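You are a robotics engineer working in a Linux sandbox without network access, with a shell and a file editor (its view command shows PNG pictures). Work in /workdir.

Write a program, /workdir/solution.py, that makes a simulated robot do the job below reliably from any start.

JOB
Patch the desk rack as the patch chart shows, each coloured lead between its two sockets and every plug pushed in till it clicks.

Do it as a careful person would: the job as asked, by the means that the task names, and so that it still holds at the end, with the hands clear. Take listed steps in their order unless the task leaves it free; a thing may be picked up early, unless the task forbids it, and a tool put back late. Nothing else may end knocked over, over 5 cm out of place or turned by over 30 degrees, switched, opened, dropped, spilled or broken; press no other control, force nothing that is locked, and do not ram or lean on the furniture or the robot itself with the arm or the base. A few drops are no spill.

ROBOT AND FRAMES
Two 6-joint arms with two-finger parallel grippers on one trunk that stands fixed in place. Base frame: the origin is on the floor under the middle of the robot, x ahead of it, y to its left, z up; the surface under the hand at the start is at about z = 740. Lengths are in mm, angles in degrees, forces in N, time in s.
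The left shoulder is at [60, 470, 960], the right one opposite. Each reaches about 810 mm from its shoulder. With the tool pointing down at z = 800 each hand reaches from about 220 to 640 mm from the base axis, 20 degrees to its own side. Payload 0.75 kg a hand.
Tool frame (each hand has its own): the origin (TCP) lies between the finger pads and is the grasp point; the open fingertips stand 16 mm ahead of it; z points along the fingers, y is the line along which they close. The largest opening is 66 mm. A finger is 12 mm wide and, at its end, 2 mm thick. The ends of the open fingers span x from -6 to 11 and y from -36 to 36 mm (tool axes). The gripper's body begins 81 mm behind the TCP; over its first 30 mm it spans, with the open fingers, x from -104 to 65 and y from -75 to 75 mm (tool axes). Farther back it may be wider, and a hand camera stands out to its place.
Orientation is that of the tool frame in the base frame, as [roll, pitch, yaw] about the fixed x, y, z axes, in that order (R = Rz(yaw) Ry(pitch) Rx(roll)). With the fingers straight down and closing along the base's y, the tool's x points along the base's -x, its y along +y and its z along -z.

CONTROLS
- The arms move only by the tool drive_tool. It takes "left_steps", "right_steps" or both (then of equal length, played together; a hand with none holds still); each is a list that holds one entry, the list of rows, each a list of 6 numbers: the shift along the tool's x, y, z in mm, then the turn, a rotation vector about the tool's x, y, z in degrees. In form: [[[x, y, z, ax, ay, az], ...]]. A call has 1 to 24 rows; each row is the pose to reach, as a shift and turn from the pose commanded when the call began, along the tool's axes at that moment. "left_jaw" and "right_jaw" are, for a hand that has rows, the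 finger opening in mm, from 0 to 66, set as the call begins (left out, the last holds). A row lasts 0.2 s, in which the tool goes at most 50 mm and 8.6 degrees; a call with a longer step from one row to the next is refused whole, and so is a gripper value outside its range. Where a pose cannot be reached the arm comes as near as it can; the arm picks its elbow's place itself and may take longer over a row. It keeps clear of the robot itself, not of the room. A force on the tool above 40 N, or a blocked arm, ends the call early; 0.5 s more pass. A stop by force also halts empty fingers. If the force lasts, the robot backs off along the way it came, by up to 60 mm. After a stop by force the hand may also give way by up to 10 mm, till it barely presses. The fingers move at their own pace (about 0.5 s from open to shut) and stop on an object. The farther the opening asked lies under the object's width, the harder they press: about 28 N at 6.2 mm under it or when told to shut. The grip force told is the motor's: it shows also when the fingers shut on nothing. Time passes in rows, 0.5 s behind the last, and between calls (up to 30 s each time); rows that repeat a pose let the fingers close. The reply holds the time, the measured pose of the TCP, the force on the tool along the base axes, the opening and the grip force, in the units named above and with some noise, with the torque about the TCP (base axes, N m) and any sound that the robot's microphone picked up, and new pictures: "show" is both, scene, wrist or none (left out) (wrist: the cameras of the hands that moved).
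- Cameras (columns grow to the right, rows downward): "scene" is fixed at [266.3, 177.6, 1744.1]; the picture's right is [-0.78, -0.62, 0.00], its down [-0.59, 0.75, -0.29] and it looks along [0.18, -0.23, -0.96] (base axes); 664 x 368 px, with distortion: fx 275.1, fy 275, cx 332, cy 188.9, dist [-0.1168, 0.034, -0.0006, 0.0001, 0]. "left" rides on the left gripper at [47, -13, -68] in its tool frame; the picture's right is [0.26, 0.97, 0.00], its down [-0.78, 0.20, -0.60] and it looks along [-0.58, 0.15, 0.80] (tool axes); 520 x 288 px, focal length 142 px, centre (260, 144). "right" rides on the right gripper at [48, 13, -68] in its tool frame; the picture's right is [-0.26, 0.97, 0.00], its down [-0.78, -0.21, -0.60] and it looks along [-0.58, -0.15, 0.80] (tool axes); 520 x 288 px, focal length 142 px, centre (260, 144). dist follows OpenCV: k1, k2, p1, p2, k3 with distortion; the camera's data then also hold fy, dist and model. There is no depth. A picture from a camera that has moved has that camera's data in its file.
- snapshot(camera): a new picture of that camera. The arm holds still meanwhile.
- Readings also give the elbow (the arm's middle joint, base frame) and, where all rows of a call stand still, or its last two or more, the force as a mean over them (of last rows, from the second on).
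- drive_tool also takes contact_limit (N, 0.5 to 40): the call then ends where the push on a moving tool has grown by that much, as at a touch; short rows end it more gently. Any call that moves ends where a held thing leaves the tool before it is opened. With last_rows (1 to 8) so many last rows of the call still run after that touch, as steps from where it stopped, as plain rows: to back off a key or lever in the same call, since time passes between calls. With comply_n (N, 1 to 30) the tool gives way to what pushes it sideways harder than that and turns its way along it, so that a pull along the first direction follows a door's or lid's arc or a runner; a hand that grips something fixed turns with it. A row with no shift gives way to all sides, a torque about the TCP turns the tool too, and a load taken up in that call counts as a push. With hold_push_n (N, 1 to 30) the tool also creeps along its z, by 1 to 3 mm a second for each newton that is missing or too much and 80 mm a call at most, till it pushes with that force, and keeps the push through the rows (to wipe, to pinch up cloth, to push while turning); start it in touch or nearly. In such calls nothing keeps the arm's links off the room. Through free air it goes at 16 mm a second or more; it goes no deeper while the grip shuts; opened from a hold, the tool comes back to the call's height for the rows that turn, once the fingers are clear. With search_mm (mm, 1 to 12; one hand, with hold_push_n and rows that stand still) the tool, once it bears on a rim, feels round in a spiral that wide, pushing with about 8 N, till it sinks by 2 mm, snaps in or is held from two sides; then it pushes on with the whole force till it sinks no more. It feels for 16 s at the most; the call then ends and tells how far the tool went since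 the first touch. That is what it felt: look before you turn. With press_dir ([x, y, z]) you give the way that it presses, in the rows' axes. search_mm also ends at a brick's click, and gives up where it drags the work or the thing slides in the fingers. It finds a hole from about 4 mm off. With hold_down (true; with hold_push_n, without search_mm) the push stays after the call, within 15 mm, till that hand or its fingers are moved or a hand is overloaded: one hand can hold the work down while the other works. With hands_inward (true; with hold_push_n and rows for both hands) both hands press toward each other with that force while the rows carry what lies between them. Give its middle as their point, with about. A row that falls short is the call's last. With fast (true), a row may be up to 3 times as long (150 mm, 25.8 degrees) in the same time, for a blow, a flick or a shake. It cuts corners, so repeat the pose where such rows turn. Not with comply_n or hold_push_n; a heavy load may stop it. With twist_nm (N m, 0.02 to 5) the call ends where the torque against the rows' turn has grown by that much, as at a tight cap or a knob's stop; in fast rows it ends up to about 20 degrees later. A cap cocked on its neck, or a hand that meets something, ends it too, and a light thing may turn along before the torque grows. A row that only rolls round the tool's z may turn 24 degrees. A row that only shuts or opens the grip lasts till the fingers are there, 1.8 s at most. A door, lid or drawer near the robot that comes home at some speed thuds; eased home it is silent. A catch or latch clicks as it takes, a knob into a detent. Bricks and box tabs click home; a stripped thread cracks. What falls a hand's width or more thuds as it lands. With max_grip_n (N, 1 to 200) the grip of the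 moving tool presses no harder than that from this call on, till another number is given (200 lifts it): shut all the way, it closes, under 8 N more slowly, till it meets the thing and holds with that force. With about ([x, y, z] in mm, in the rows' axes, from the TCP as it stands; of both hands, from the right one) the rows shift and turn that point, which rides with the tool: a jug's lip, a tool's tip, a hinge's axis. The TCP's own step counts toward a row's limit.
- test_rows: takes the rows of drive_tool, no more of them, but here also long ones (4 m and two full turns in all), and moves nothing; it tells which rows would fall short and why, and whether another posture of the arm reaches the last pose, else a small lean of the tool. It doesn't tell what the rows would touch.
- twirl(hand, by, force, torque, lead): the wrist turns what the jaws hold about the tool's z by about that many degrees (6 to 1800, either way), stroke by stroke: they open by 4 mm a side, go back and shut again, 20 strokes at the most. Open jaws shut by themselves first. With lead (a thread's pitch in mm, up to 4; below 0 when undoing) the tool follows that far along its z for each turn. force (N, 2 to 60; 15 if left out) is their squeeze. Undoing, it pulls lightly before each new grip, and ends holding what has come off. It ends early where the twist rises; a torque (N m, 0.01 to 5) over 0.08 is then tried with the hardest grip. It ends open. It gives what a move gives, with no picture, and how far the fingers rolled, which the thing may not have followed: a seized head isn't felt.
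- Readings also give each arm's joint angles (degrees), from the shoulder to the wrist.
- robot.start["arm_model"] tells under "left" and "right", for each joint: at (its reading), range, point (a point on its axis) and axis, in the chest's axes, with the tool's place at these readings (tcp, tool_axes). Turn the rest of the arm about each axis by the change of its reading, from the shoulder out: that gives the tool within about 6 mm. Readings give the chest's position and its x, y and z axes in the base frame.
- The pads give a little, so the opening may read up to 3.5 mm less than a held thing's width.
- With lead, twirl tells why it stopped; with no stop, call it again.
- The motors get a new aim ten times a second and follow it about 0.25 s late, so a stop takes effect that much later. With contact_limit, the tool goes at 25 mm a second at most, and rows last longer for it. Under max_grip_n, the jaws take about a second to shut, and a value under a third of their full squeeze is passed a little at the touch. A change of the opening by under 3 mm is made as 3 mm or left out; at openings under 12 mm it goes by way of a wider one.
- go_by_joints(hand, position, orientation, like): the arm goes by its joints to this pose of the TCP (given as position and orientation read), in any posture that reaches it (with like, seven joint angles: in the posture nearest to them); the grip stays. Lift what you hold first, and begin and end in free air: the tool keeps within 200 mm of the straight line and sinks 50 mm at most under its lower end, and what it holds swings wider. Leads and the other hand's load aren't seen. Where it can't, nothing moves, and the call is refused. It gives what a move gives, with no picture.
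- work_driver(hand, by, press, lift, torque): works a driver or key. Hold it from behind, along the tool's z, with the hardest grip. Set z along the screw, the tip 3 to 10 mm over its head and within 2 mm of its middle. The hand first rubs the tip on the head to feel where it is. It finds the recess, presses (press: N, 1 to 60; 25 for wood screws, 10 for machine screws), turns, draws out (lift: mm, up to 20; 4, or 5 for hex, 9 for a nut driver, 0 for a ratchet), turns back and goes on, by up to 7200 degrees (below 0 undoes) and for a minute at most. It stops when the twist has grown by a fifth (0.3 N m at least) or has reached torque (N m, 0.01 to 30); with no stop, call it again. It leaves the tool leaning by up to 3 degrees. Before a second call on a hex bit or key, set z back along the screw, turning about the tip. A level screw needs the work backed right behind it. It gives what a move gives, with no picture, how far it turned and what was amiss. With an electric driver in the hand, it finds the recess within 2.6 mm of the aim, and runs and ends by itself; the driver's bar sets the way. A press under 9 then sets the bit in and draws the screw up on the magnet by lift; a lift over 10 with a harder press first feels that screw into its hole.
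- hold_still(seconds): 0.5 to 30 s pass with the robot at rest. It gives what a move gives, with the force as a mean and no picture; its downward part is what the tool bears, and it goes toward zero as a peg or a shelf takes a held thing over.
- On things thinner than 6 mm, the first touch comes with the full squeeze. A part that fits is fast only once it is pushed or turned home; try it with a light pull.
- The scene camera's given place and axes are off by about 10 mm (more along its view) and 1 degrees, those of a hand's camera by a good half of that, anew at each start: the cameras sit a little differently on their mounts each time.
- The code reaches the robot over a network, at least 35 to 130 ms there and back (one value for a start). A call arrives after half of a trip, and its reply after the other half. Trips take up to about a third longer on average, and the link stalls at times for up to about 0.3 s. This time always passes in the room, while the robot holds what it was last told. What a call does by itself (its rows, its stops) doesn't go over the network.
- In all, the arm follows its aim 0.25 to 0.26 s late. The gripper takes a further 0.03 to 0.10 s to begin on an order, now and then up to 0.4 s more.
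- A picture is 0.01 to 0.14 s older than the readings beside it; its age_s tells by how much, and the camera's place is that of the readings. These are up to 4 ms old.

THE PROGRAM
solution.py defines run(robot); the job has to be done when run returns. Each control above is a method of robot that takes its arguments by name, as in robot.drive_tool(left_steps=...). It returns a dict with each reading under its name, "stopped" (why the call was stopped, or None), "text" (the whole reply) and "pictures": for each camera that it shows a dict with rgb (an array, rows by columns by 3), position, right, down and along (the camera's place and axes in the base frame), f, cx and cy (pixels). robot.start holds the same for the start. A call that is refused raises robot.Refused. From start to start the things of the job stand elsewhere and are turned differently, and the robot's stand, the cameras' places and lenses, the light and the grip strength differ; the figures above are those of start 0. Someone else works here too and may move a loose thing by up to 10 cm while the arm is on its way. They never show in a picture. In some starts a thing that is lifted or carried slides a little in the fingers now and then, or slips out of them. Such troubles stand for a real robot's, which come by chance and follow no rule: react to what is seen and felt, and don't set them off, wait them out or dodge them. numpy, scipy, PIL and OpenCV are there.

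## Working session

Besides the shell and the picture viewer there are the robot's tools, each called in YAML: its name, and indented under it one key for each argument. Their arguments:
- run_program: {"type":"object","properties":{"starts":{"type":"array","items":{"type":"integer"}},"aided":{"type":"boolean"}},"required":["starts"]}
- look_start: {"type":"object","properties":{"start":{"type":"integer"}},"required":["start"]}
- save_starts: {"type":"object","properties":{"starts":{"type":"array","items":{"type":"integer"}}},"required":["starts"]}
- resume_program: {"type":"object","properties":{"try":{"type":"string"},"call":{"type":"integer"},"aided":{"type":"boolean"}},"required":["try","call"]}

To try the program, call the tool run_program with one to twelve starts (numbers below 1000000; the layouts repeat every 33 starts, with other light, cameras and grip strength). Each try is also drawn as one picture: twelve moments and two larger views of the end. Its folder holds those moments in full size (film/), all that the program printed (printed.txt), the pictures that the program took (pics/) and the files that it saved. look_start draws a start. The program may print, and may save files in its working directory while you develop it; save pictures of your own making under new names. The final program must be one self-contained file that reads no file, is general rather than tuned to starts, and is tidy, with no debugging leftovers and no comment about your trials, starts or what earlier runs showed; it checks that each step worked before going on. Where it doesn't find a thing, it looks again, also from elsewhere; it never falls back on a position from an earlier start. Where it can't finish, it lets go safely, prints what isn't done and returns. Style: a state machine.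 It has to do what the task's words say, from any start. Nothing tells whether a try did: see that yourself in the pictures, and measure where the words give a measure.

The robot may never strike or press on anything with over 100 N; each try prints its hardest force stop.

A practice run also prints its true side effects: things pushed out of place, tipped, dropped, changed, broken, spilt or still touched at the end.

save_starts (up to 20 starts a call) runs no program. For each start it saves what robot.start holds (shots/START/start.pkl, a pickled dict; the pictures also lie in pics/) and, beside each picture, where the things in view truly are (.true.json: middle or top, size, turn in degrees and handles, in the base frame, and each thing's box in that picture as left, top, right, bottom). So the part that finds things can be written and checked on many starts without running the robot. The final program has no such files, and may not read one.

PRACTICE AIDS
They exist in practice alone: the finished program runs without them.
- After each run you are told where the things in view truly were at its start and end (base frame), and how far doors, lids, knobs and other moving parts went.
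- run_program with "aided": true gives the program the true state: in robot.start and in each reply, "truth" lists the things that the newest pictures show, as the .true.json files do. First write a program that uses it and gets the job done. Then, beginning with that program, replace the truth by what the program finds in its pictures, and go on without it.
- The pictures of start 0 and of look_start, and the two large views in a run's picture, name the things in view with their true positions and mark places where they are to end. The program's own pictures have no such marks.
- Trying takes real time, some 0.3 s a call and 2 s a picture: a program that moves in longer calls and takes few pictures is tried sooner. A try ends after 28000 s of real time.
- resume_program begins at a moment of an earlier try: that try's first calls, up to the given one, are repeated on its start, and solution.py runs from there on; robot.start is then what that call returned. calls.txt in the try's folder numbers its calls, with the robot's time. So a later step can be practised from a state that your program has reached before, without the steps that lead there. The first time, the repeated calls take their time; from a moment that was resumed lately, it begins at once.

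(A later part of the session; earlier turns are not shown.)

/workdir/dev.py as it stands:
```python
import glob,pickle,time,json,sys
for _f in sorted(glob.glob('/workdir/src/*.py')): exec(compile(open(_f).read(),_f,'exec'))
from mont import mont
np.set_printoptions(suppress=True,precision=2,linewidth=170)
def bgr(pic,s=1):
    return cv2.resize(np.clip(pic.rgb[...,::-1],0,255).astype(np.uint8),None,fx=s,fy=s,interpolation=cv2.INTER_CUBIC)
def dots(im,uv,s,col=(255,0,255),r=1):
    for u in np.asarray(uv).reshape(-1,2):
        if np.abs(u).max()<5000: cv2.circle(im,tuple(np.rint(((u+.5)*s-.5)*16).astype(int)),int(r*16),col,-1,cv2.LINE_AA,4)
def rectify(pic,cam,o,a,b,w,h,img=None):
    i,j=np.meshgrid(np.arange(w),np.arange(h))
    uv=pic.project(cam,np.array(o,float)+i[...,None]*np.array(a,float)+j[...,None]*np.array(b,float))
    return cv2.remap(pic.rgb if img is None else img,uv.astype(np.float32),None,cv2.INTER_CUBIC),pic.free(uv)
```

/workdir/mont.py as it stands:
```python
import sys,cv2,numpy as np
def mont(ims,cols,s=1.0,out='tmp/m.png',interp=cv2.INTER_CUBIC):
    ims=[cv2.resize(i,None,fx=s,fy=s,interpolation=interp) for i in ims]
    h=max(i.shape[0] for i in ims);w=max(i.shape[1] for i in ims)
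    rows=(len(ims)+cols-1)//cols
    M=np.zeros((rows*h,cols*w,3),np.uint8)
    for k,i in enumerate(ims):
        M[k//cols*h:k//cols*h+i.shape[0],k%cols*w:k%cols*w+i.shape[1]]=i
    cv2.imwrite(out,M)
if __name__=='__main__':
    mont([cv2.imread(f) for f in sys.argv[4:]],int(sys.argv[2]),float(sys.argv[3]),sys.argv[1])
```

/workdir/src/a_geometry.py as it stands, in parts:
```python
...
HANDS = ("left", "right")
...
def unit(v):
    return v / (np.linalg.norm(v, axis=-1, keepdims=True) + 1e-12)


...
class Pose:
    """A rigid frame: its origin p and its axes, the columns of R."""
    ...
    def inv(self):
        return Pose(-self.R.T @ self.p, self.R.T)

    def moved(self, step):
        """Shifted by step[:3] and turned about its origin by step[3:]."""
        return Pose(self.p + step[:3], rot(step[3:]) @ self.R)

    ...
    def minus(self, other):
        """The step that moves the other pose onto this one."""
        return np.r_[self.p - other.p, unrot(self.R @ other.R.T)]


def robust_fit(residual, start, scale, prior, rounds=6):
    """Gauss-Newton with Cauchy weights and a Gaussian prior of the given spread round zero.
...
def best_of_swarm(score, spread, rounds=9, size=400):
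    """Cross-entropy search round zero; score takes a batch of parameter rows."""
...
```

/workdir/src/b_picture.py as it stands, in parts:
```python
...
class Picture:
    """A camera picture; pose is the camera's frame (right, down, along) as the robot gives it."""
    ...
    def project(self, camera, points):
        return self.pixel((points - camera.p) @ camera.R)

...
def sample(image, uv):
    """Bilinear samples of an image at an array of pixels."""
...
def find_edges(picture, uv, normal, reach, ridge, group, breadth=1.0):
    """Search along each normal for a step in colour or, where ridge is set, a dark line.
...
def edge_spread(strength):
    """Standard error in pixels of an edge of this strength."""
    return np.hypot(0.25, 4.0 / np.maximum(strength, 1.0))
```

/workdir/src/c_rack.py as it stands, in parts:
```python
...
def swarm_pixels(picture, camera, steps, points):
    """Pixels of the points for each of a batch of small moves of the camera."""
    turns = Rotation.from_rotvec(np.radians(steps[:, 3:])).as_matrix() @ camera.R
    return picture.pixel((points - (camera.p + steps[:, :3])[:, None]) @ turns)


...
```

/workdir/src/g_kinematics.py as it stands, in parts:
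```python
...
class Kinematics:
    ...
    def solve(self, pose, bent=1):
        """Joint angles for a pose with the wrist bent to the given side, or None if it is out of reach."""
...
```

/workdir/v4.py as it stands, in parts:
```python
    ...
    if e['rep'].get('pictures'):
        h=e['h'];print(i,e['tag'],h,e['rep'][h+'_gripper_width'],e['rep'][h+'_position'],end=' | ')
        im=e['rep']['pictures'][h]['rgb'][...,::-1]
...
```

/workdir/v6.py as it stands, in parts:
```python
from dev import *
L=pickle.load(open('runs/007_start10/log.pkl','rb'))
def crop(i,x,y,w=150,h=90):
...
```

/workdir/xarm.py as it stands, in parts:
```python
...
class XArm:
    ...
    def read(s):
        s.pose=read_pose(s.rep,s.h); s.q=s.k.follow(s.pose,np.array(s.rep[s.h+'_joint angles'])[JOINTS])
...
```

View /workdir/tmp/m.png

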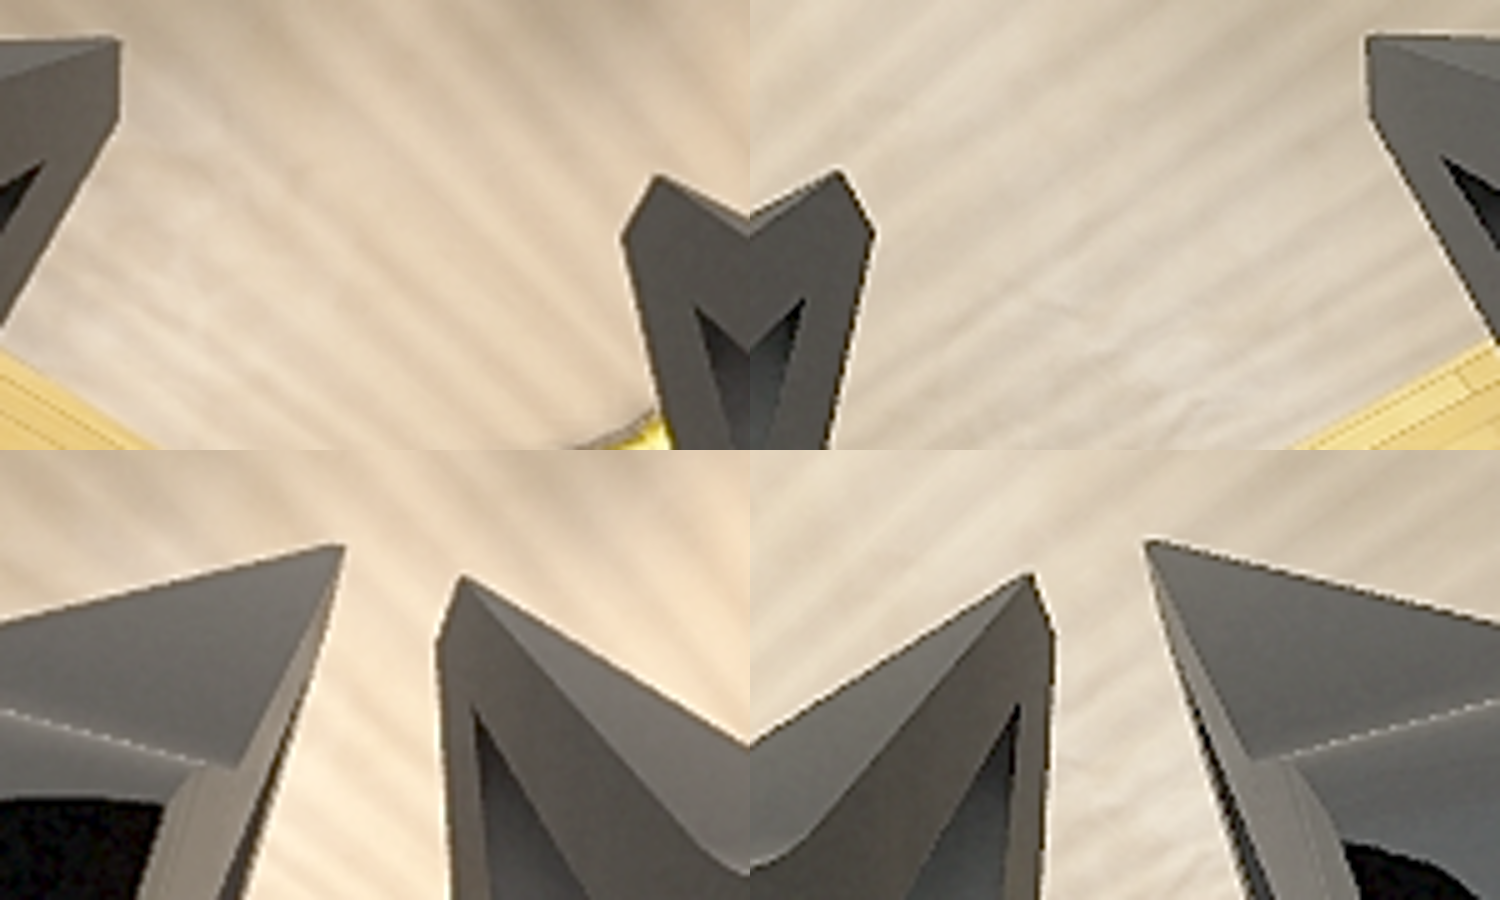

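```bash
cd /workdir; cat > src/d_fingers.py <<'E'


# ---------------------------------------------------------------- the fingers, as the hand's camera sees them

FINGER = dict(near=6.0, far=-6.0, tip=16.0, play=0.0, flare=0.25, thick=0.5, rise=0.25, spread=0.5)


def finger_edges(width, m=FINGER):
    """Points on the outline of the two fingertips in the tool frame, with the outline's direction there."""
    points, along, group = [], [], []
    for side in (-1, 1):
        y = side * (width / 2 + m["play"])
        for k, (corner, way, stops) in enumerate((
                ((m["near"], y, m["tip"]), (m["far"] - m["near"], 0, 0), np.linspace(0.2, 0.8, 8)),
                ((m["far"], y, m["tip"]), (-m["flare"], 0, -1), np.linspace(3, 40, 16)),
                ((m["near"], y + side * m["thick"], m["tip"]), (m["rise"], side * m["spread"], -1),
                 np.linspace(2, 20, 16)))):
            points += [np.array(corner) + t * np.array(way) for t in stops]
            along += [unit(np.array(way, float))] * len(stops)
            group += [3 * (side > 0) + k] * len(stops)
    return np.array(points), np.array(along), np.array(group)


def finger_outline(picture, mount, width):
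    """Pixels of the fingertips' outline, the normals that point off the fingers, and the edge each is on."""
    points, along, group = finger_edges(width)
    uv = picture.project(mount, points)
    normal = unit(picture.project(mount, points + along) - uv)[:, ::-1] * [1, -1]
    return uv, normal * np.array([1, 1, -1, -1, -1, 1])[group, None], group


def fit_mount(picture, mount, width):
    """The camera's true pose in the tool frame from a picture of the open fingers, and the share that fits."""
    points = finger_edges(width)[0]
    light = np.log(cv2.GaussianBlur(picture.rgb, (0, 0), 1.0).max(-1) + 10.0)
    light = np.clip(light, np.log(70.0), np.log(130.0))
    spread = np.array([6, 6, 6, 0.6, 0.6, 0.6])
    normal = finger_outline(picture, mount, width)[1]

    def score(steps):
        uv = swarm_pixels(picture, mount, steps, points)
        return sum(sample(light, uv + k * normal) - sample(light, uv - k * normal) for k in (1.5, 4)).mean(1)

    step = best_of_swarm(score, spread, 12)[0]
    for reach in (3, 2, 1.5):
        uv, normal, group = finger_outline(picture, mount.moved(step), width)
        offset, strength = find_edges(picture, uv, normal, reach, group < 0, group, 0.5)
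        found, error = uv + offset[:, None] * normal, edge_spread(strength)
        step, _, residual = robust_fit(
            lambda s: ((picture.project(mount.moved(s), points) - found) * normal).sum(1) / error, step, 1.5, spread)
    return mount.moved(step), float(np.mean(np.abs(residual * error) < 0.7))
E
cat >> dev.py <<'E'
def read_pose(rep,h): return Pose(rep[h+'_position'],Rotation.from_euler('xyz',rep[h+'_orientation'],degrees=True).as_matrix())
E
cat > f1.py <<'E'
from dev import *
V=[]
for s in range(33):
    d=pickle.load(open(f'shots/{s}/start.pkl','rb'))
    for h in HANDS:
        pic=Picture(d['pictures'][h]); V.append(((s,h),pic,read_pose(d,h).inv()@pic.pose,66.))
ims=[];M={}
for key,pic,m,w in V[:24]:
    m2,sh=fit_mount(pic,m,w); print(key,m2.minus(m),sh)
    im=bgr(pic,2); dots(im,finger_outline(pic,m2,w)[0],2); dots(im,finger_outline(pic,m,w)[0],2,(0,255,0)); ims.append(im[150:400,330:720])
mont(ims,4,1)
E
python f1.py
```

```text
(0, 'left') [-2.43 -2.06  4.33 -2.36 -1.54 -0.6 ] 0.725
(0, 'right') [-8.82 -3.34 12.05 -3.5  -0.88 -0.84] 0.625
(1, 'left') [ 1.43 -4.34  5.38 -2.84 -1.65 -2.65] 0.7125
(1, 'right') [-11.48  -4.8    7.94  -1.32   1.84   0.14] 0.4875
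(2, 'left') [ 3.05 -7.97 -4.66 -2.26 -1.57 -2.08] 0.7125
(2, 'right') [ 4.75  5.56 11.6   1.31 -1.2   2.19] 0.7125
(3, 'left') [-4.75 -1.59  8.15 -1.41 -1.45 -0.31] 0.6875
(3, 'right') [-9.02  6.12  7.86  2.43 -2.28  1.83] 0.8
(4, 'left') [-0.82 -7.38 11.15 -2.47 -1.77 -2.85] 0.7625
(4, 'right') [-1.67  0.13  8.56 -0.05 -0.53 -0.18] 0.5125
(5, 'left') [-2.37 -5.61  6.54 -2.62 -1.86 -2.18] 0.7875
(5, 'right') [ -3.67 -10.66   7.44  -3.24  -1.3   -1.14] 0.6375
(6, 'left') [-1.98 -3.84  9.78 -1.73 -1.8  -1.42] 0.6625
(6, 'right') [-2.44 -5.71  3.15 -2.31 -0.82 -0.62] 0.6
(7, 'left') [-4.85 -0.23 10.74 -0.81 -0.43 -0.9 ] 0.725
(7, 'right') [ 0.85  6.86  2.3   1.76 -1.66  1.13] 0.6875
(8, 'left') [ -6.21 -10.16   2.53  -3.16  -0.02  -1.9 ] 0.5375
(8, 'right') [-1.83  0.8  11.25  1.16 -2.16  0.77] 0.6625
(9, 'left') [-12.42   2.66   4.19   2.1    2.95   2.09] 0.575
(9, 'right') [-4.58  7.46 11.86  3.27 -2.12  2.36] 0.8
(10, 'left') [-7.72 -5.15  9.66 -2.37 -2.08 -1.65] 0.725
(10, 'right') [-7.53  2.24 12.43  2.59 -2.24  1.45] 0.675
(11, 'left') [ 3.43 -5.8   2.62 -2.69 -1.85 -2.7 ] 0.75
(11, 'right') [-11.22  -1.83  11.21  -1.7    2.5   -0.15] 0.6125
```

View /workdir/tmp/m.png

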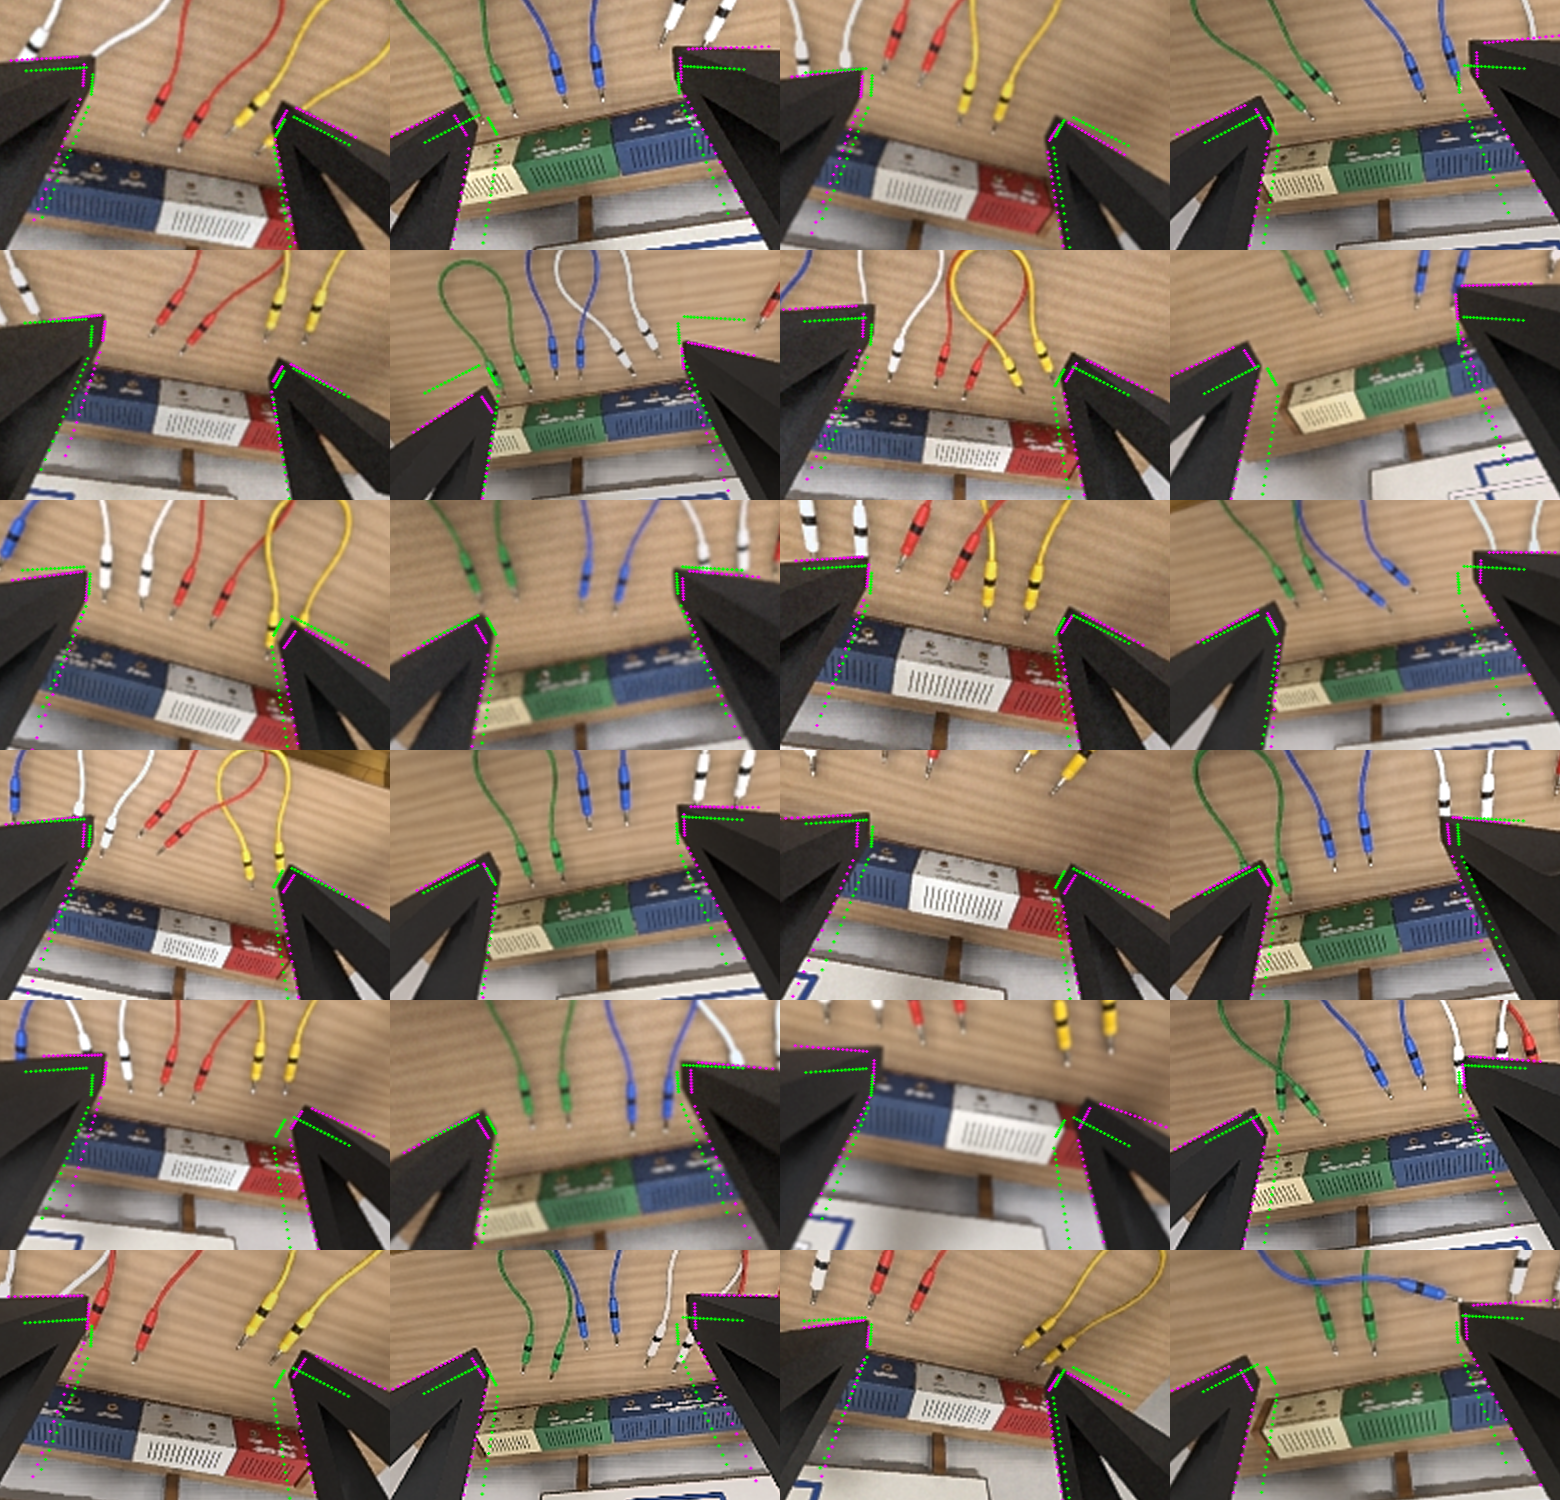

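```bash
cd /workdir; cat > f2.py <<'E'
from dev import *
from scipy.sparse import lil_matrix
V=[]
for s in range(33):
    d=pickle.load(open(f'shots/{s}/start.pkl','rb'))
    for h in HANDS:
        pic=Picture(d['pictures'][h]); V.append(((s,h),pic,read_pose(d,h).inv()@pic.pose,66.))
L=pickle.load(open('runs/007_start10/log.pkl','rb'))
for e in L:
    if e['tag']=='finger' and e['rep'][e['h']+'_gripper_width']>10:
        h=e['h'];pic=Picture(e['rep']['pictures'][h]); V.append(((10,h),pic,read_pose(e['rep'],h).inv()@pic.pose,e['rep'][h+'_gripper_width']))
keys=sorted({v[0] for v in V}); names=['near','far','zb','play','flare','fy','thick','rise','spread','yb']
def edges(width,m):
    P=[];A=[];G=[]
    for side in (-1,1):
        y=side*(width/2+m['play'])
        for k,(c,w,st) in enumerate((((m['near'],y,16),(m['far']-m['near'],side*m['yb'],m['zb']),np.linspace(.2,.8,8)),((m['far'],y+side*m['yb'],16+m['zb']),(-m['flare'],side*m['fy'],-1),np.linspace(3,36,16)),((m['near'],y+side*m['thick'],16),(m['rise'],side*m['spread'],-1),np.linspace(2,20,16)))):
            P+=list(np.array(c)+st[:,None]*np.array(w));A+=[unit(np.array(w,float))]*len(st);G+=[3*(side>0)+k]*len(st)
    return np.array(P),np.array(A),np.array(G)
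m=dict(near=6,far=-6,zb=0,play=0,flare=.18,fy=0,thick=0.5,rise=.25,spread=.5,yb=0)
if len(sys.argv)>1: m=eval(sys.argv[1])
sp=np.array([4,4,4,.5,.5,.5])
finger_edges=lambda w:edges(w,m)
S={}
for it in range(4):
    for key,pic,mo,w in V:
        if w>65 and (it in(0,2)): S[key]=fit_mount(pic,mo,w)[0].minus(mo)
    O=[]
    for key,pic,mo,w in V:
        uv,n,g=finger_outline(pic,mo.moved(S[key]),w); off,st=find_edges(pic,uv,n,4 if it<2 else 2,g<0,g,.5); O.append((uv+off[:,None]*n,n,edge_spread(st)))
    def res(x):
        mm=dict(zip(names,x)); r=[];E={w:edges(w,mm)[0] for w in {v[3] for v in V}}
        for (key,pic,mo,w),(f,n,e) in zip(V,O):
            k=len(names)+6*keys.index(key); r.append(((pic.project(mo.moved(x[k:k+6]),E[w])-f)*n).sum(1)/e)
        return np.r_[np.concatenate(r),x[len(names):]/np.tile(sp,len(keys))]
    x=np.r_[[m[k] for k in names],np.concatenate([S[k] for k in keys])]
    for rr in range(8):
        r=res(x); J=np.zeros((len(r),len(x)))
        for i in range(len(names)): d=np.zeros(len(x));d[i]=1e-3;J[:,i]=(res(x+d)-r)/1e-3
        for i in range(6):
            d=np.zeros(len(x));d[len(names)+i::6]=1e-3;dr=(res(x+d)-r)/1e-3
            for j,v in enumerate(V): J[80*j:80*j+80,len(names)+6*keys.index(v[0])+i]=dr[80*j:80*j+80]
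        n=80*len(V); J[n:,len(names):]=np.diag(1/np.tile(sp,len(keys)))
        W=np.ones(len(r));W[:n]=.1/(1+(r[:n]/(4 if it==0 else 2))**2)
        x-=np.linalg.solve(J.T@(J*W[:,None])+1e-3*np.eye(len(x)),J.T@(W*r))
    m.update(zip(names,x)); S={k:x[len(names)+6*i:][:6] for i,k in enumerate(keys)}
    print({k:round(float(v),3) for k,v in m.items()},np.median(np.abs(r[:n])))
    for h in HANDS: a=np.array([S[k] for k in keys if k[1]==h]); print(h,a.mean(0),a.std(0))
ims=[]
for key,pic,mo,w in V[:14]+V[-10:]:
    im=bgr(pic,2); dots(im,finger_outline(pic,mo.moved(S[key]),w)[0],2); ims.append(im[150:400,330:720])
mont(ims,4,1)
E
python f2.py
```

```text
{'near': 8.819, 'far': -1.866, 'zb': 0.563, 'play': -0.083, 'flare': 0.326, 'fy': 0.085, 'thick': 1.941, 'rise': 0.196, 'spread': 0.435, 'yb': 0.467} 0.4720937373429169
left [ 1.53 -0.29 -1.47  0.03 -0.01 -0.19] [4.11 2.93 5.15 0.24 0.19 0.33]
right [-1.53 -0.18  3.1  -0.05  0.02  0.2 ] [3.91 2.76 5.36 0.19 0.22 0.19]
{'near': 7.795, 'far': -1.859, 'zb': -1.165, 'play': -0.642, 'flare': 0.486, 'fy': 0.026, 'thick': 2.449, 'rise': 0.214, 'spread': 0.478, 'yb': 1.52} 0.47685192709792534
left [ 1.29 -0.16 -2.08 -0.02 -0.02  0.  ] [4.07 2.85 4.96 0.16 0.07 0.19]
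right [-1.29 -0.27  2.02  0.09  0.01 -0.12] [3.85 2.74 5.41 0.15 0.1  0.13]
{'near': 8.023, 'far': -2.844, 'zb': -2.652, 'play': 1.428, 'flare': 0.295, 'fy': 0.064, 'thick': 3.378, 'rise': 0.2, 'spread': 0.431, 'yb': -1.226} 0.4148598369930202
left [ 1.66 -0.62 -1.76  0.04  0.01 -0.11] [4.27 3.18 5.02 0.25 0.12 0.4 ]
right [-1.66 -0.38  3.43 -0.12  0.01  0.07] [3.9  2.73 5.05 0.21 0.19 0.27]
{'near': 10.412, 'far': -6.455, 'zb': -2.325, 'play': -0.661, 'flare': 0.242, 'fy': -0.009, 'thick': -11.278, 'rise': -0.09, 'spread': 1.266, 'yb': 0.956} 0.5127931492409736
left [ 1.49 -0.33 -2.33 -0.01 -0.01 -0.  ] [4.04 2.83 4.6  0.14 0.07 0.21]
right [-1.49 -0.3   1.78 -0.05  0.01  0.03] [3.8  2.72 4.97 0.14 0.09 0.14]
```

```bash
cd /workdir; python - <<'E'
s=open('f2.py').read()
s=s.replace("x-=np.linalg.solve(J.T@(J*W[:,None])+1e-3*np.eye(len(x)),J.T@(W*r))","PW=np.zeros(len(x));PW[:10]=1/np.array([2,2,.2,.3,.1,.03,.3,.1,.1,.1])**2;x0=np.zeros(len(x));x0[:10]=[8.5,-2,0,0,.3,0,2,.2,.45,0];x-=np.linalg.solve(J.T@(J*W[:,None])+np.diag(PW),J.T@(W*r)+PW*(x-x0))")
s=s.replace("m=dict(near=6,far=-6,zb=0,play=0,flare=.18,fy=0,thick=0.5,rise=.25,spread=.5,yb=0)","m=dict(near=8.5,far=-2,zb=0,play=0,flare=.3,fy=0,thick=2,rise=.2,spread=.45,yb=0)")
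s+="print(np.median(np.abs(r[:n]).reshape(-1,80),1)); print(np.median(r[:n].reshape(-1,80)[:66:2],0)); print(np.median(r[:n].reshape(-1,80)[1:66:2],0))"
open('f2.py','w').write(s)
E
python f2.py
```

```text
{'near': 8.642, 'far': -1.747, 'zb': -0.004, 'play': 0.068, 'flare': 0.333, 'fy': 0.088, 'thick': 1.881, 'rise': 0.198, 'spread': 0.428, 'yb': 0.205} 0.4678165165413744
left [ 1.5  -0.3  -1.8   0.02 -0.01 -0.18] [4.11 2.93 5.15 0.24 0.19 0.33]
right [-1.55 -0.18  2.77 -0.04  0.01  0.19] [3.91 2.76 5.35 0.19 0.23 0.19]
{'near': 8.042, 'far': -0.449, 'zb': -0.455, 'play': -0.125, 'flare': 0.52, 'fy': 0.037, 'thick': 1.967, 'rise': 0.218, 'spread': 0.424, 'yb': 0.523} 0.4631010340302657
left [ 1.31 -0.16 -2.14 -0.   -0.01 -0.05] [4.06 2.85 4.99 0.18 0.08 0.24]
right [-1.44 -0.33  1.96  0.04  0.02 -0.04] [4.   2.74 5.47 0.16 0.1  0.17]
{'near': 8.985, 'far': -2.684, 'zb': -0.037, 'play': 0.563, 'flare': 0.277, 'fy': 0.055, 'thick': 2.283, 'rise': 0.196, 'spread': 0.447, 'yb': -0.115} 0.4210861880376693
left [ 1.61 -0.44 -0.54  0.1   0.01 -0.18] [4.17 3.09 4.99 0.24 0.11 0.37]
right [-1.58 -0.35  4.37 -0.17  0.02  0.16] [3.87 2.74 5.1  0.21 0.18 0.23]
{'near': 7.307, 'far': -5.659, 'zb': -0.498, 'play': -0.165, 'flare': 0.271, 'fy': 0.003, 'thick': 1.707, 'rise': 0.151, 'spread': 0.332, 'yb': 0.331} 0.5231971751997677
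left [ 1.76 -0.19 -0.89 -0.07  0.02  0.09] [4.2  2.89 4.46 0.14 0.09 0.2 ]
right [-1.17 -0.34  3.18 -0.02  0.04 -0.09] [3.98 2.78 5.   0.16 0.11 0.16]
[0.49 0.71 0.61 0.6  0.52 0.53 0.54 0.37 0.6  0.49 0.45 0.45 0.48 0.53 0.46 0.66 0.47 0.43 0.43 0.5  0.58 0.51 0.51 0.62 0.58 0.33 0.55 0.44 0.62 0.44 0.53 0.55 0.57
 0.43 0.72 0.59 0.59 0.66 0.57 0.42 0.49 0.52 0.51 0.58 0.49 0.67 0.44 0.68 0.43 0.47 0.45 0.56 0.46 0.75 0.53 0.57 0.49 0.45 0.51 0.71 0.5  0.66 0.55 0.73 0.46 0.56
 0.46 0.48 0.53 0.51 0.53 0.55 0.45 0.55 0.49 0.62]
[ 0.05 -0.13 -0.26 -0.41 -0.39  0.76  1.11  0.2   0.21  0.18  0.21 -0.43 -0.27  0.11  0.18 -0.23 -0.54 -0.45  0.14 -0.08 -0.31  0.05 -0.24 -0.26  0.39  0.1  -0.03 -0.09
 -0.1   0.02  0.44  0.45  0.35  0.27 -0.06 -0.37 -0.91 -1.08 -0.96 -1.22 -0.35 -0.52 -0.53 -0.7  -0.88  1.16  4.63  0.67  0.39  0.28  0.32  0.24  0.29  0.36  0.15  0.24
  0.24  0.17  0.27 -0.32 -0.06  0.06 -0.24 -0.17  0.07 -0.   -0.05 -0.11 -0.16 -0.82 -0.87 -0.53 -0.29  0.19  0.75  1.52  0.24  0.15  0.08 -0.  ]
[-0.12 -0.16 -0.23 -0.26 -0.63  0.68  4.56  0.68  0.41  0.32  0.28  0.44  0.42  0.27 -0.21 -0.2   0.04 -0.18 -0.06 -0.25 -0.1   0.19 -0.19 -0.06  0.86  0.15  0.01 -0.05
 -0.1  -0.18 -0.42 -0.61 -0.62 -0.62 -0.34  0.03  0.23  0.16  0.1   0.03 -0.34 -0.41 -0.68 -1.04 -0.26  1.38  2.02  3.11  0.49  0.46  0.48  0.4   0.13  0.08  0.14  0.38
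 -0.3   0.26  0.15  0.31 -0.19  0.25  0.36 -0.14  0.14  0.03 -0.03 -0.09 -0.11  0.58  1.25  1.4   0.34  0.25  0.12  0.03 -0.59 -0.83 -1.01 -1.33]
```

View /workdir/tmp/m.png

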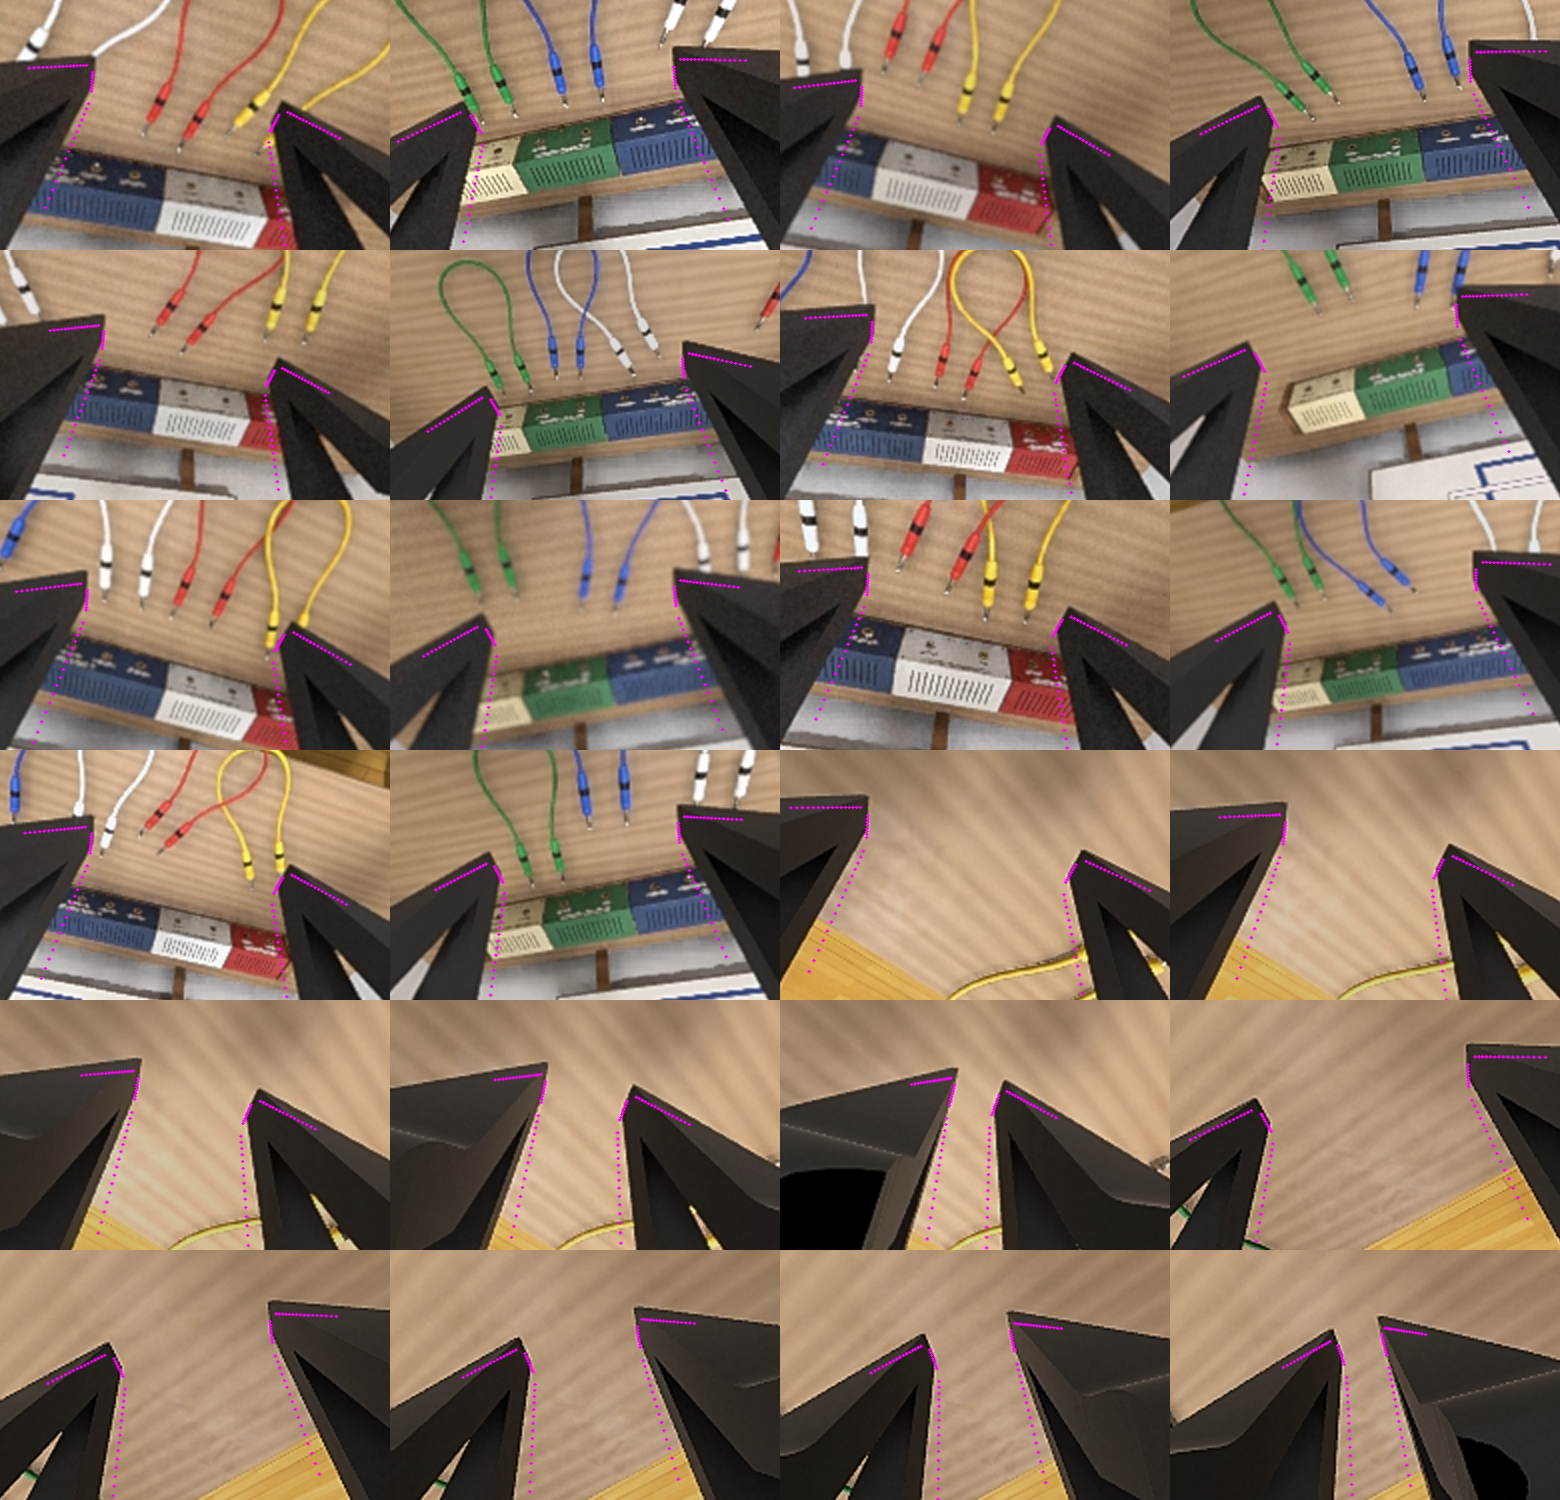

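```bash
cd /workdir; sed -i 's/^finger_edges=lambda w:edges(w,m)/import dev; dev.finger_edges=lambda w:edges(w,m)/' f2.py; sed -i 's/^mont(ims,4,1)/mont(ims[::2],4,1)/' f2.py; python f2.py
```

```text
{'near': 8.633, 'far': -1.143, 'zb': 0.098, 'play': -0.059, 'flare': 0.338, 'fy': 0.084, 'thick': 1.615, 'rise': 0.217, 'spread': 0.392, 'yb': 0.075} 0.45145562006830986
left [ 1.39 -0.25 -1.87 -0.01  0.   -0.19] [4.14 2.91 5.22 0.2  0.19 0.29]
right [-1.51 -0.28  2.3  -0.03 -0.01  0.18] [3.88 2.76 5.62 0.19 0.27 0.18]
{'near': 8.501, 'far': -1.21, 'zb': 0.003, 'play': -0.011, 'flare': 0.348, 'fy': 0.093, 'thick': 1.859, 'rise': 0.214, 'spread': 0.405, 'yb': -0.054} 0.39004261904676296
left [ 1.39 -0.18 -1.98  0.01  0.02 -0.13] [4.18 2.86 5.21 0.2  0.15 0.28]
right [-1.49 -0.19  2.17  0.03 -0.02  0.17] [4.02 2.76 5.6  0.23 0.19 0.19]
{'near': 8.497, 'far': -1.205, 'zb': 0.02, 'play': -0.013, 'flare': 0.348, 'fy': 0.093, 'thick': 1.881, 'rise': 0.214, 'spread': 0.404, 'yb': -0.052} 0.366700222608553
left [ 1.39 -0.18 -1.96  0.02  0.02 -0.13] [4.17 2.87 5.21 0.21 0.15 0.28]
right [-1.48 -0.2   2.17  0.02 -0.02  0.16] [4.01 2.76 5.6  0.23 0.19 0.18]
{'near': 8.506, 'far': -1.199, 'zb': 0.013, 'play': -0.017, 'flare': 0.349, 'fy': 0.093, 'thick': 1.862, 'rise': 0.214, 'spread': 0.406, 'yb': -0.052} 0.36068051734487205
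left [ 1.39 -0.18 -1.96  0.02  0.02 -0.13] [4.17 2.86 5.21 0.21 0.15 0.28]
right [-1.49 -0.2   2.18  0.02 -0.02  0.16] [4.02 2.76 5.6  0.23 0.19 0.18]
[0.4  0.34 0.29 0.27 0.38 0.27 0.33 0.27 0.29 0.44 0.32 0.26 0.36 0.35 0.3  0.36 0.37 0.4  0.47 0.34 1.56 1.73 0.27 0.24 0.38 0.4  0.43 0.27 0.29 0.36 0.31 0.43 0.33
 0.39 0.33 0.36 0.37 0.29 0.33 0.22 0.48 0.29 0.36 0.3  0.28 0.3  0.33 0.33 0.33 0.44 0.37 0.27 0.34 0.41 0.24 0.26 0.42 0.3  0.35 0.32 0.34 0.25 0.61 0.46 0.31 0.33
 0.44 0.67 1.17 0.6  1.12 0.34 0.38 0.34 0.35 0.71]
[ 0.1   0.18  0.03  0.04  0.04 -0.15 -0.12 -0.16 -0.05  0.01 -0.06  0.08 -0.26  0.19 -0.2   0.02 -0.17 -0.13  0.27 -0.05 -0.44  0.08  0.02 -0.   -0.09 -0.06 -0.04 -0.14
 -0.02  0.04 -0.09 -0.15 -0.19 -0.15 -0.08  0.   -0.06 -0.3  -0.01 -0.13 -0.15 -0.14 -0.12 -0.08 -0.06 -0.08 -0.05 -0.06  0.15  0.07  0.13  0.05  0.02  0.17 -0.16  0.06
  0.26 -0.2   0.02  0.13 -0.01  0.09  0.11  0.06  0.69  0.42  0.25  0.14 -0.01  0.03 -0.07  0.02 -0.1  -0.1  -0.05 -0.01 -0.05 -0.   -0.02  0.24]
[-0.1  -0.07  0.03  0.    0.11  0.03  0.08  0.22  0.13  0.07 -0.    0.18  0.14 -0.39 -0.06  0.01 -0.15  0.17  0.04  0.2  -0.01  0.08  0.11  0.19  0.23  0.24  0.12  0.04
  0.06  0.09 -0.01  0.02  0.03  0.05  0.07  0.15  0.15  0.03  0.05  0.05  0.31  0.29  0.12  0.04  0.12  0.02 -0.01 -0.01  0.02  0.12  0.    0.01 -0.02 -0.04  0.05 -0.17
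 -0.12 -0.23 -0.32 -0.06 -0.05 -0.08 -0.24  0.03 -0.07 -0.07 -0.31 -0.32 -0.14 -0.29 -0.13 -0.19  0.02 -0.26 -0.15 -0.15 -0.08 -0.08 -0.19 -0.14]
```

View /workdir/tmp/m.png

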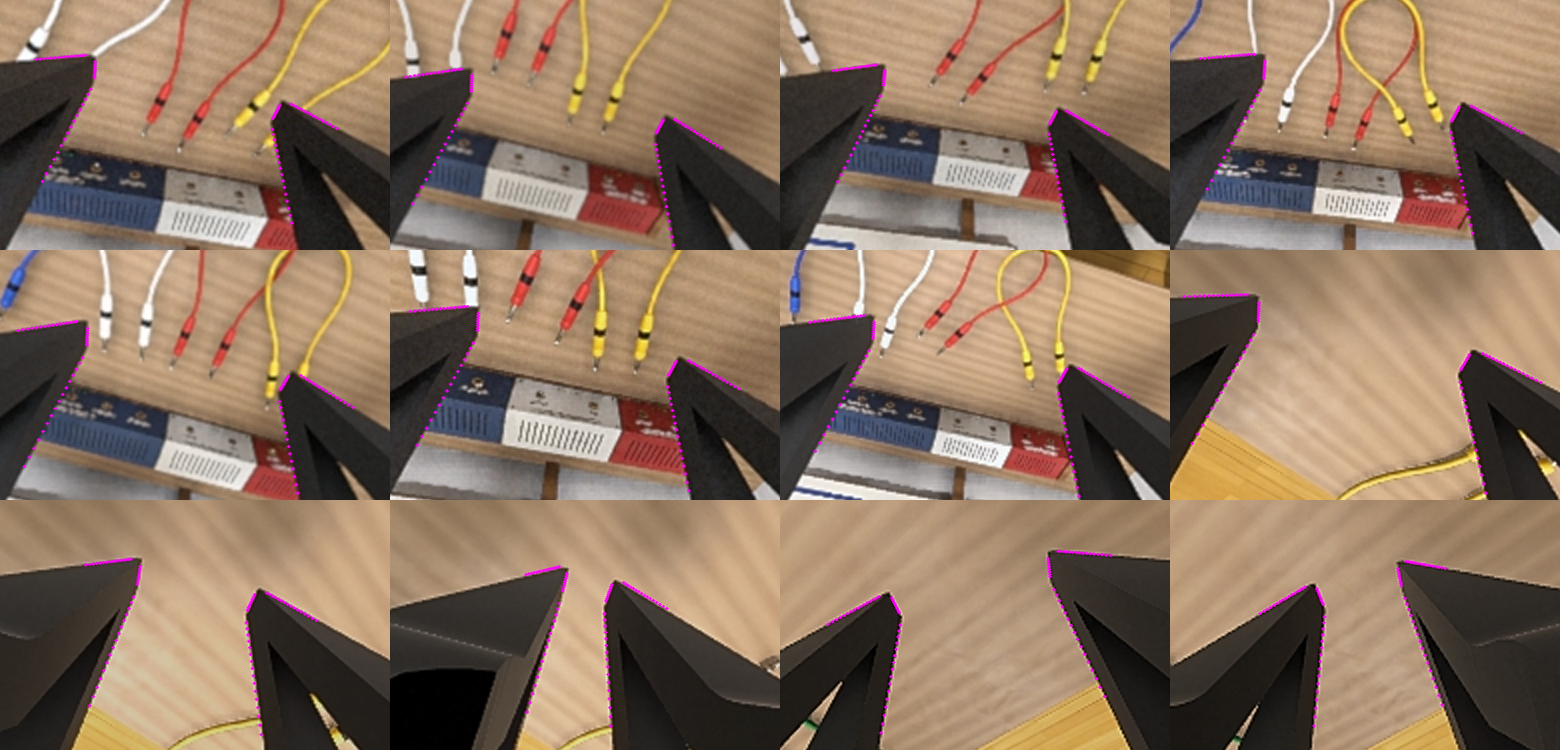

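```bash
cd /workdir; python - <<'E'
s=open('src/d_fingers.py').read()
a=s.index('FINGER =');b=s.index('def finger_outline')
s=s[:a]+'''def finger_edges(width):
    """Points on the outline of the two fingertips in the tool frame, with the outline's direction there."""
    points, along, group = [], [], []
    for side in (-1, 1):
        y = side * width / 2
        for k, (corner, way, stops) in enumerate((
                ((8.5, y, 16), (-1, 0, 0), np.linspace(2, 8, 8)),
                ((-1.2, y, 16), (-0.349, side * 0.093, -1), np.linspace(3, 36, 16)),
                ((8.5, y + side * 1.86, 16), (0.214, side * 0.406, -1), np.linspace(2, 20, 16)))):
            points += [np.array(corner) + t * np.array(way) for t in stops]
            along += [unit(np.array(way, float))] * len(stops)
            group += [3 * (side > 0) + k] * len(stops)
    return np.array(points), np.array(along), np.array(group)


'''+s[b:]
open('src/d_fingers.py','w').write(s)
E
cat > f3.py <<'E'
from dev import *
L=pickle.load(open('runs/007_start10/log.pkl','rb'))
d=pickle.load(open(f'shots/10/start.pkl','rb'))
for h in HANDS:
  for tag,rep in [('shot',d)]+[(e['tag'],e['rep']) for e in L if e['tag'] in('start','finger','cal')]:
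    if h not in rep['pictures']: continue
    pic=Picture(rep['pictures'][h]); m=read_pose(rep,h).inv()@pic.pose; w=rep[h+'_gripper_width']
    m2,sh=fit_mount(pic,m,w); print(h,tag,w,m.p,m2.minus(m),sh,pic.project(m2,np.array([8.5,0,16])))
E
python f3.py
```

```text
left shot 65.9 [ 47.63 -12.8  -67.17] [-5.72  0.49  4.17  0.12 -0.25 -0.02] 0.95 [265.38 111.85]
left start 65.9 [ 47.63 -12.8  -67.17] [-5.72  0.49  4.17  0.12 -0.25 -0.02] 0.95 [265.38 111.85]
left finger 65.9 [ 47.37 -12.86 -67.23] [-5.65  0.58  4.24  0.03  0.03  0.04] 1.0 [265.41 111.9 ]
left finger 50.0 [ 47.3  -12.88 -67.06] [-5.55  0.77  3.87  0.12 -0.04  0.05] 1.0 [265.39 111.87]
left finger 35.9 [ 47.56 -12.52 -67.2 ] [-6.02  0.5   4.3   0.17  0.07 -0.02] 1.0 [265.38 111.92]
left finger 25.9 [ 47.12 -12.72 -66.76] [-5.91  0.67  3.95  0.17  0.28 -0.07] 1.0 [265.34 112.  ]
left finger 14.1 [ 46.99 -12.5  -67.3 ] [-5.69  0.92  4.21  0.39  0.28  0.07] 1.0 [265.24 112.02]
left finger 4.1 [ 46.95 -12.79 -67.19] [-3.   -0.18 -3.6   0.53  0.43 -0.37] 0.8125 [265.56 111.85]
left cal 14.1 [ 46.97 -12.98 -67.64] [-5.42  1.12  3.72  0.46  0.38 -0.07] 0.9875 [265.33 111.88]
left cal 14.1 [ 46.88 -12.95 -67.63] [-5.54  1.19  3.44  0.5   0.54  0.02] 0.9625 [265.28 111.94]
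left cal 14.1 [ 46.95 -12.95 -67.75] [-5.37  1.17  3.81  0.48  0.35 -0.01] 0.95 [265.29 111.87]
left cal 14.1 [ 46.64 -12.84 -67.61] [-5.15  1.02  3.99  0.46  0.29 -0.02] 1.0 [265.29 111.92]
left cal 14.1 [ 47.05 -12.58 -67.41] [-5.5   0.63  3.86  0.48  0.27 -0.2 ] 0.9 [265.39 111.88]
left cal 14.1 [ 47.03 -12.74 -67.86] [-5.5   0.86  4.38  0.37  0.31 -0.04] 0.925 [265.3  111.91]
left cal 14.1 [ 46.87 -12.94 -67.37] [-5.29  1.2   3.48  0.41  0.29  0.07] 1.0 [265.29 111.9 ]
left cal 14.1 [ 47.21 -12.39 -67.47] [-5.78  0.5   3.94  0.41  0.34 -0.09] 0.95 [265.3  111.92]
left cal 14.1 [ 46.83 -12.9  -67.47] [-5.38  1.04  4.14  0.29  0.24  0.05] 0.9375 [265.28 111.93]
left cal 14.1 [ 47.11 -12.74 -67.66] [-5.74  1.34  4.48  0.49  0.34  0.2 ] 0.9 [265.25 111.98]
right shot 65.9 [ 47.74  12.68 -68.57] [-4.74 -0.73  4.18  0.71 -0.5   0.49] 0.95 [256.8  111.17]
right start 65.9 [ 47.74  12.68 -68.57] [-4.74 -0.73  4.18  0.71 -0.5   0.49] 0.95 [256.8  111.17]
right finger 65.9 [ 47.33  12.6  -68.36] [-4.46 -0.63  3.9   0.66 -0.24  0.53] 1.0 [256.76 111.21]
right finger 50.0 [ 47.34  12.73 -68.6 ] [-4.38 -0.67  4.    0.64 -0.35  0.56] 1.0 [256.76 111.16]
right finger 35.9 [ 47.24  12.46 -68.46] [-4.63 -0.7   3.91  0.56 -0.1   0.49] 1.0 [256.8  111.21]
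right finger 25.9 [ 47.13  12.61 -68.44] [-4.68 -0.84  3.89  0.47 -0.03  0.51] 1.0 [256.78 111.26]
right finger 14.1 [ 47.23  12.52 -68.65] [-4.64 -1.02  3.53  0.35  0.08  0.34] 1.0 [256.89 111.29]
right finger 4.1 [ 47.29  12.54 -68.54] [-1.09 -0.86 -5.04 -0.2   0.    0.13] 0.825 [256.68 111.09]
right cal 14.1 [ 48.07  12.44 -68.36] [-5.31 -0.52  2.92  0.56  0.02  0.52] 0.975 [256.83 111.19]
right cal 14.1 [ 47.82  12.55 -68.4 ] [-5.39 -0.57  2.64  0.52  0.29  0.59] 0.95 [256.84 111.31]
right cal 14.1 [ 47.77  12.61 -68.3 ] [-5.05 -1.11  2.86  0.29  0.08  0.38] 0.95 [256.85 111.25]
right cal 14.1 [ 47.62  12.67 -68.36] [-4.89 -1.96  3.15 -0.01  0.08  0.05] 1.0 [256.91 111.25]
right cal 14.1 [ 47.99  12.1  -68.44] [-5.36 -0.43  3.09  0.48  0.04  0.4 ] 0.95 [256.86 111.26]
right cal 14.1 [ 47.67  12.11 -68.49] [-4.96 -0.37  3.16  0.5  -0.02  0.48] 1.0 [256.85 111.24]
right cal 14.1 [ 47.93  12.38 -68.49] [-5.22 -0.72  3.09  0.37  0.1   0.45] 1.0 [256.85 111.24]
right cal 14.1 [ 47.57  12.5  -68.75] [-5.02 -1.    3.06  0.35  0.26  0.31] 0.925 [256.88 111.25]
right cal 14.1 [ 47.65  12.48 -68.52] [-4.75 -0.96  2.94  0.36  0.03  0.25] 0.9875 [256.93 111.18]
right cal 14.1 [ 47.54  11.85 -68.35] [-4.86 -0.42  3.1   0.29  0.01  0.36] 0.975 [256.88 111.27]
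```

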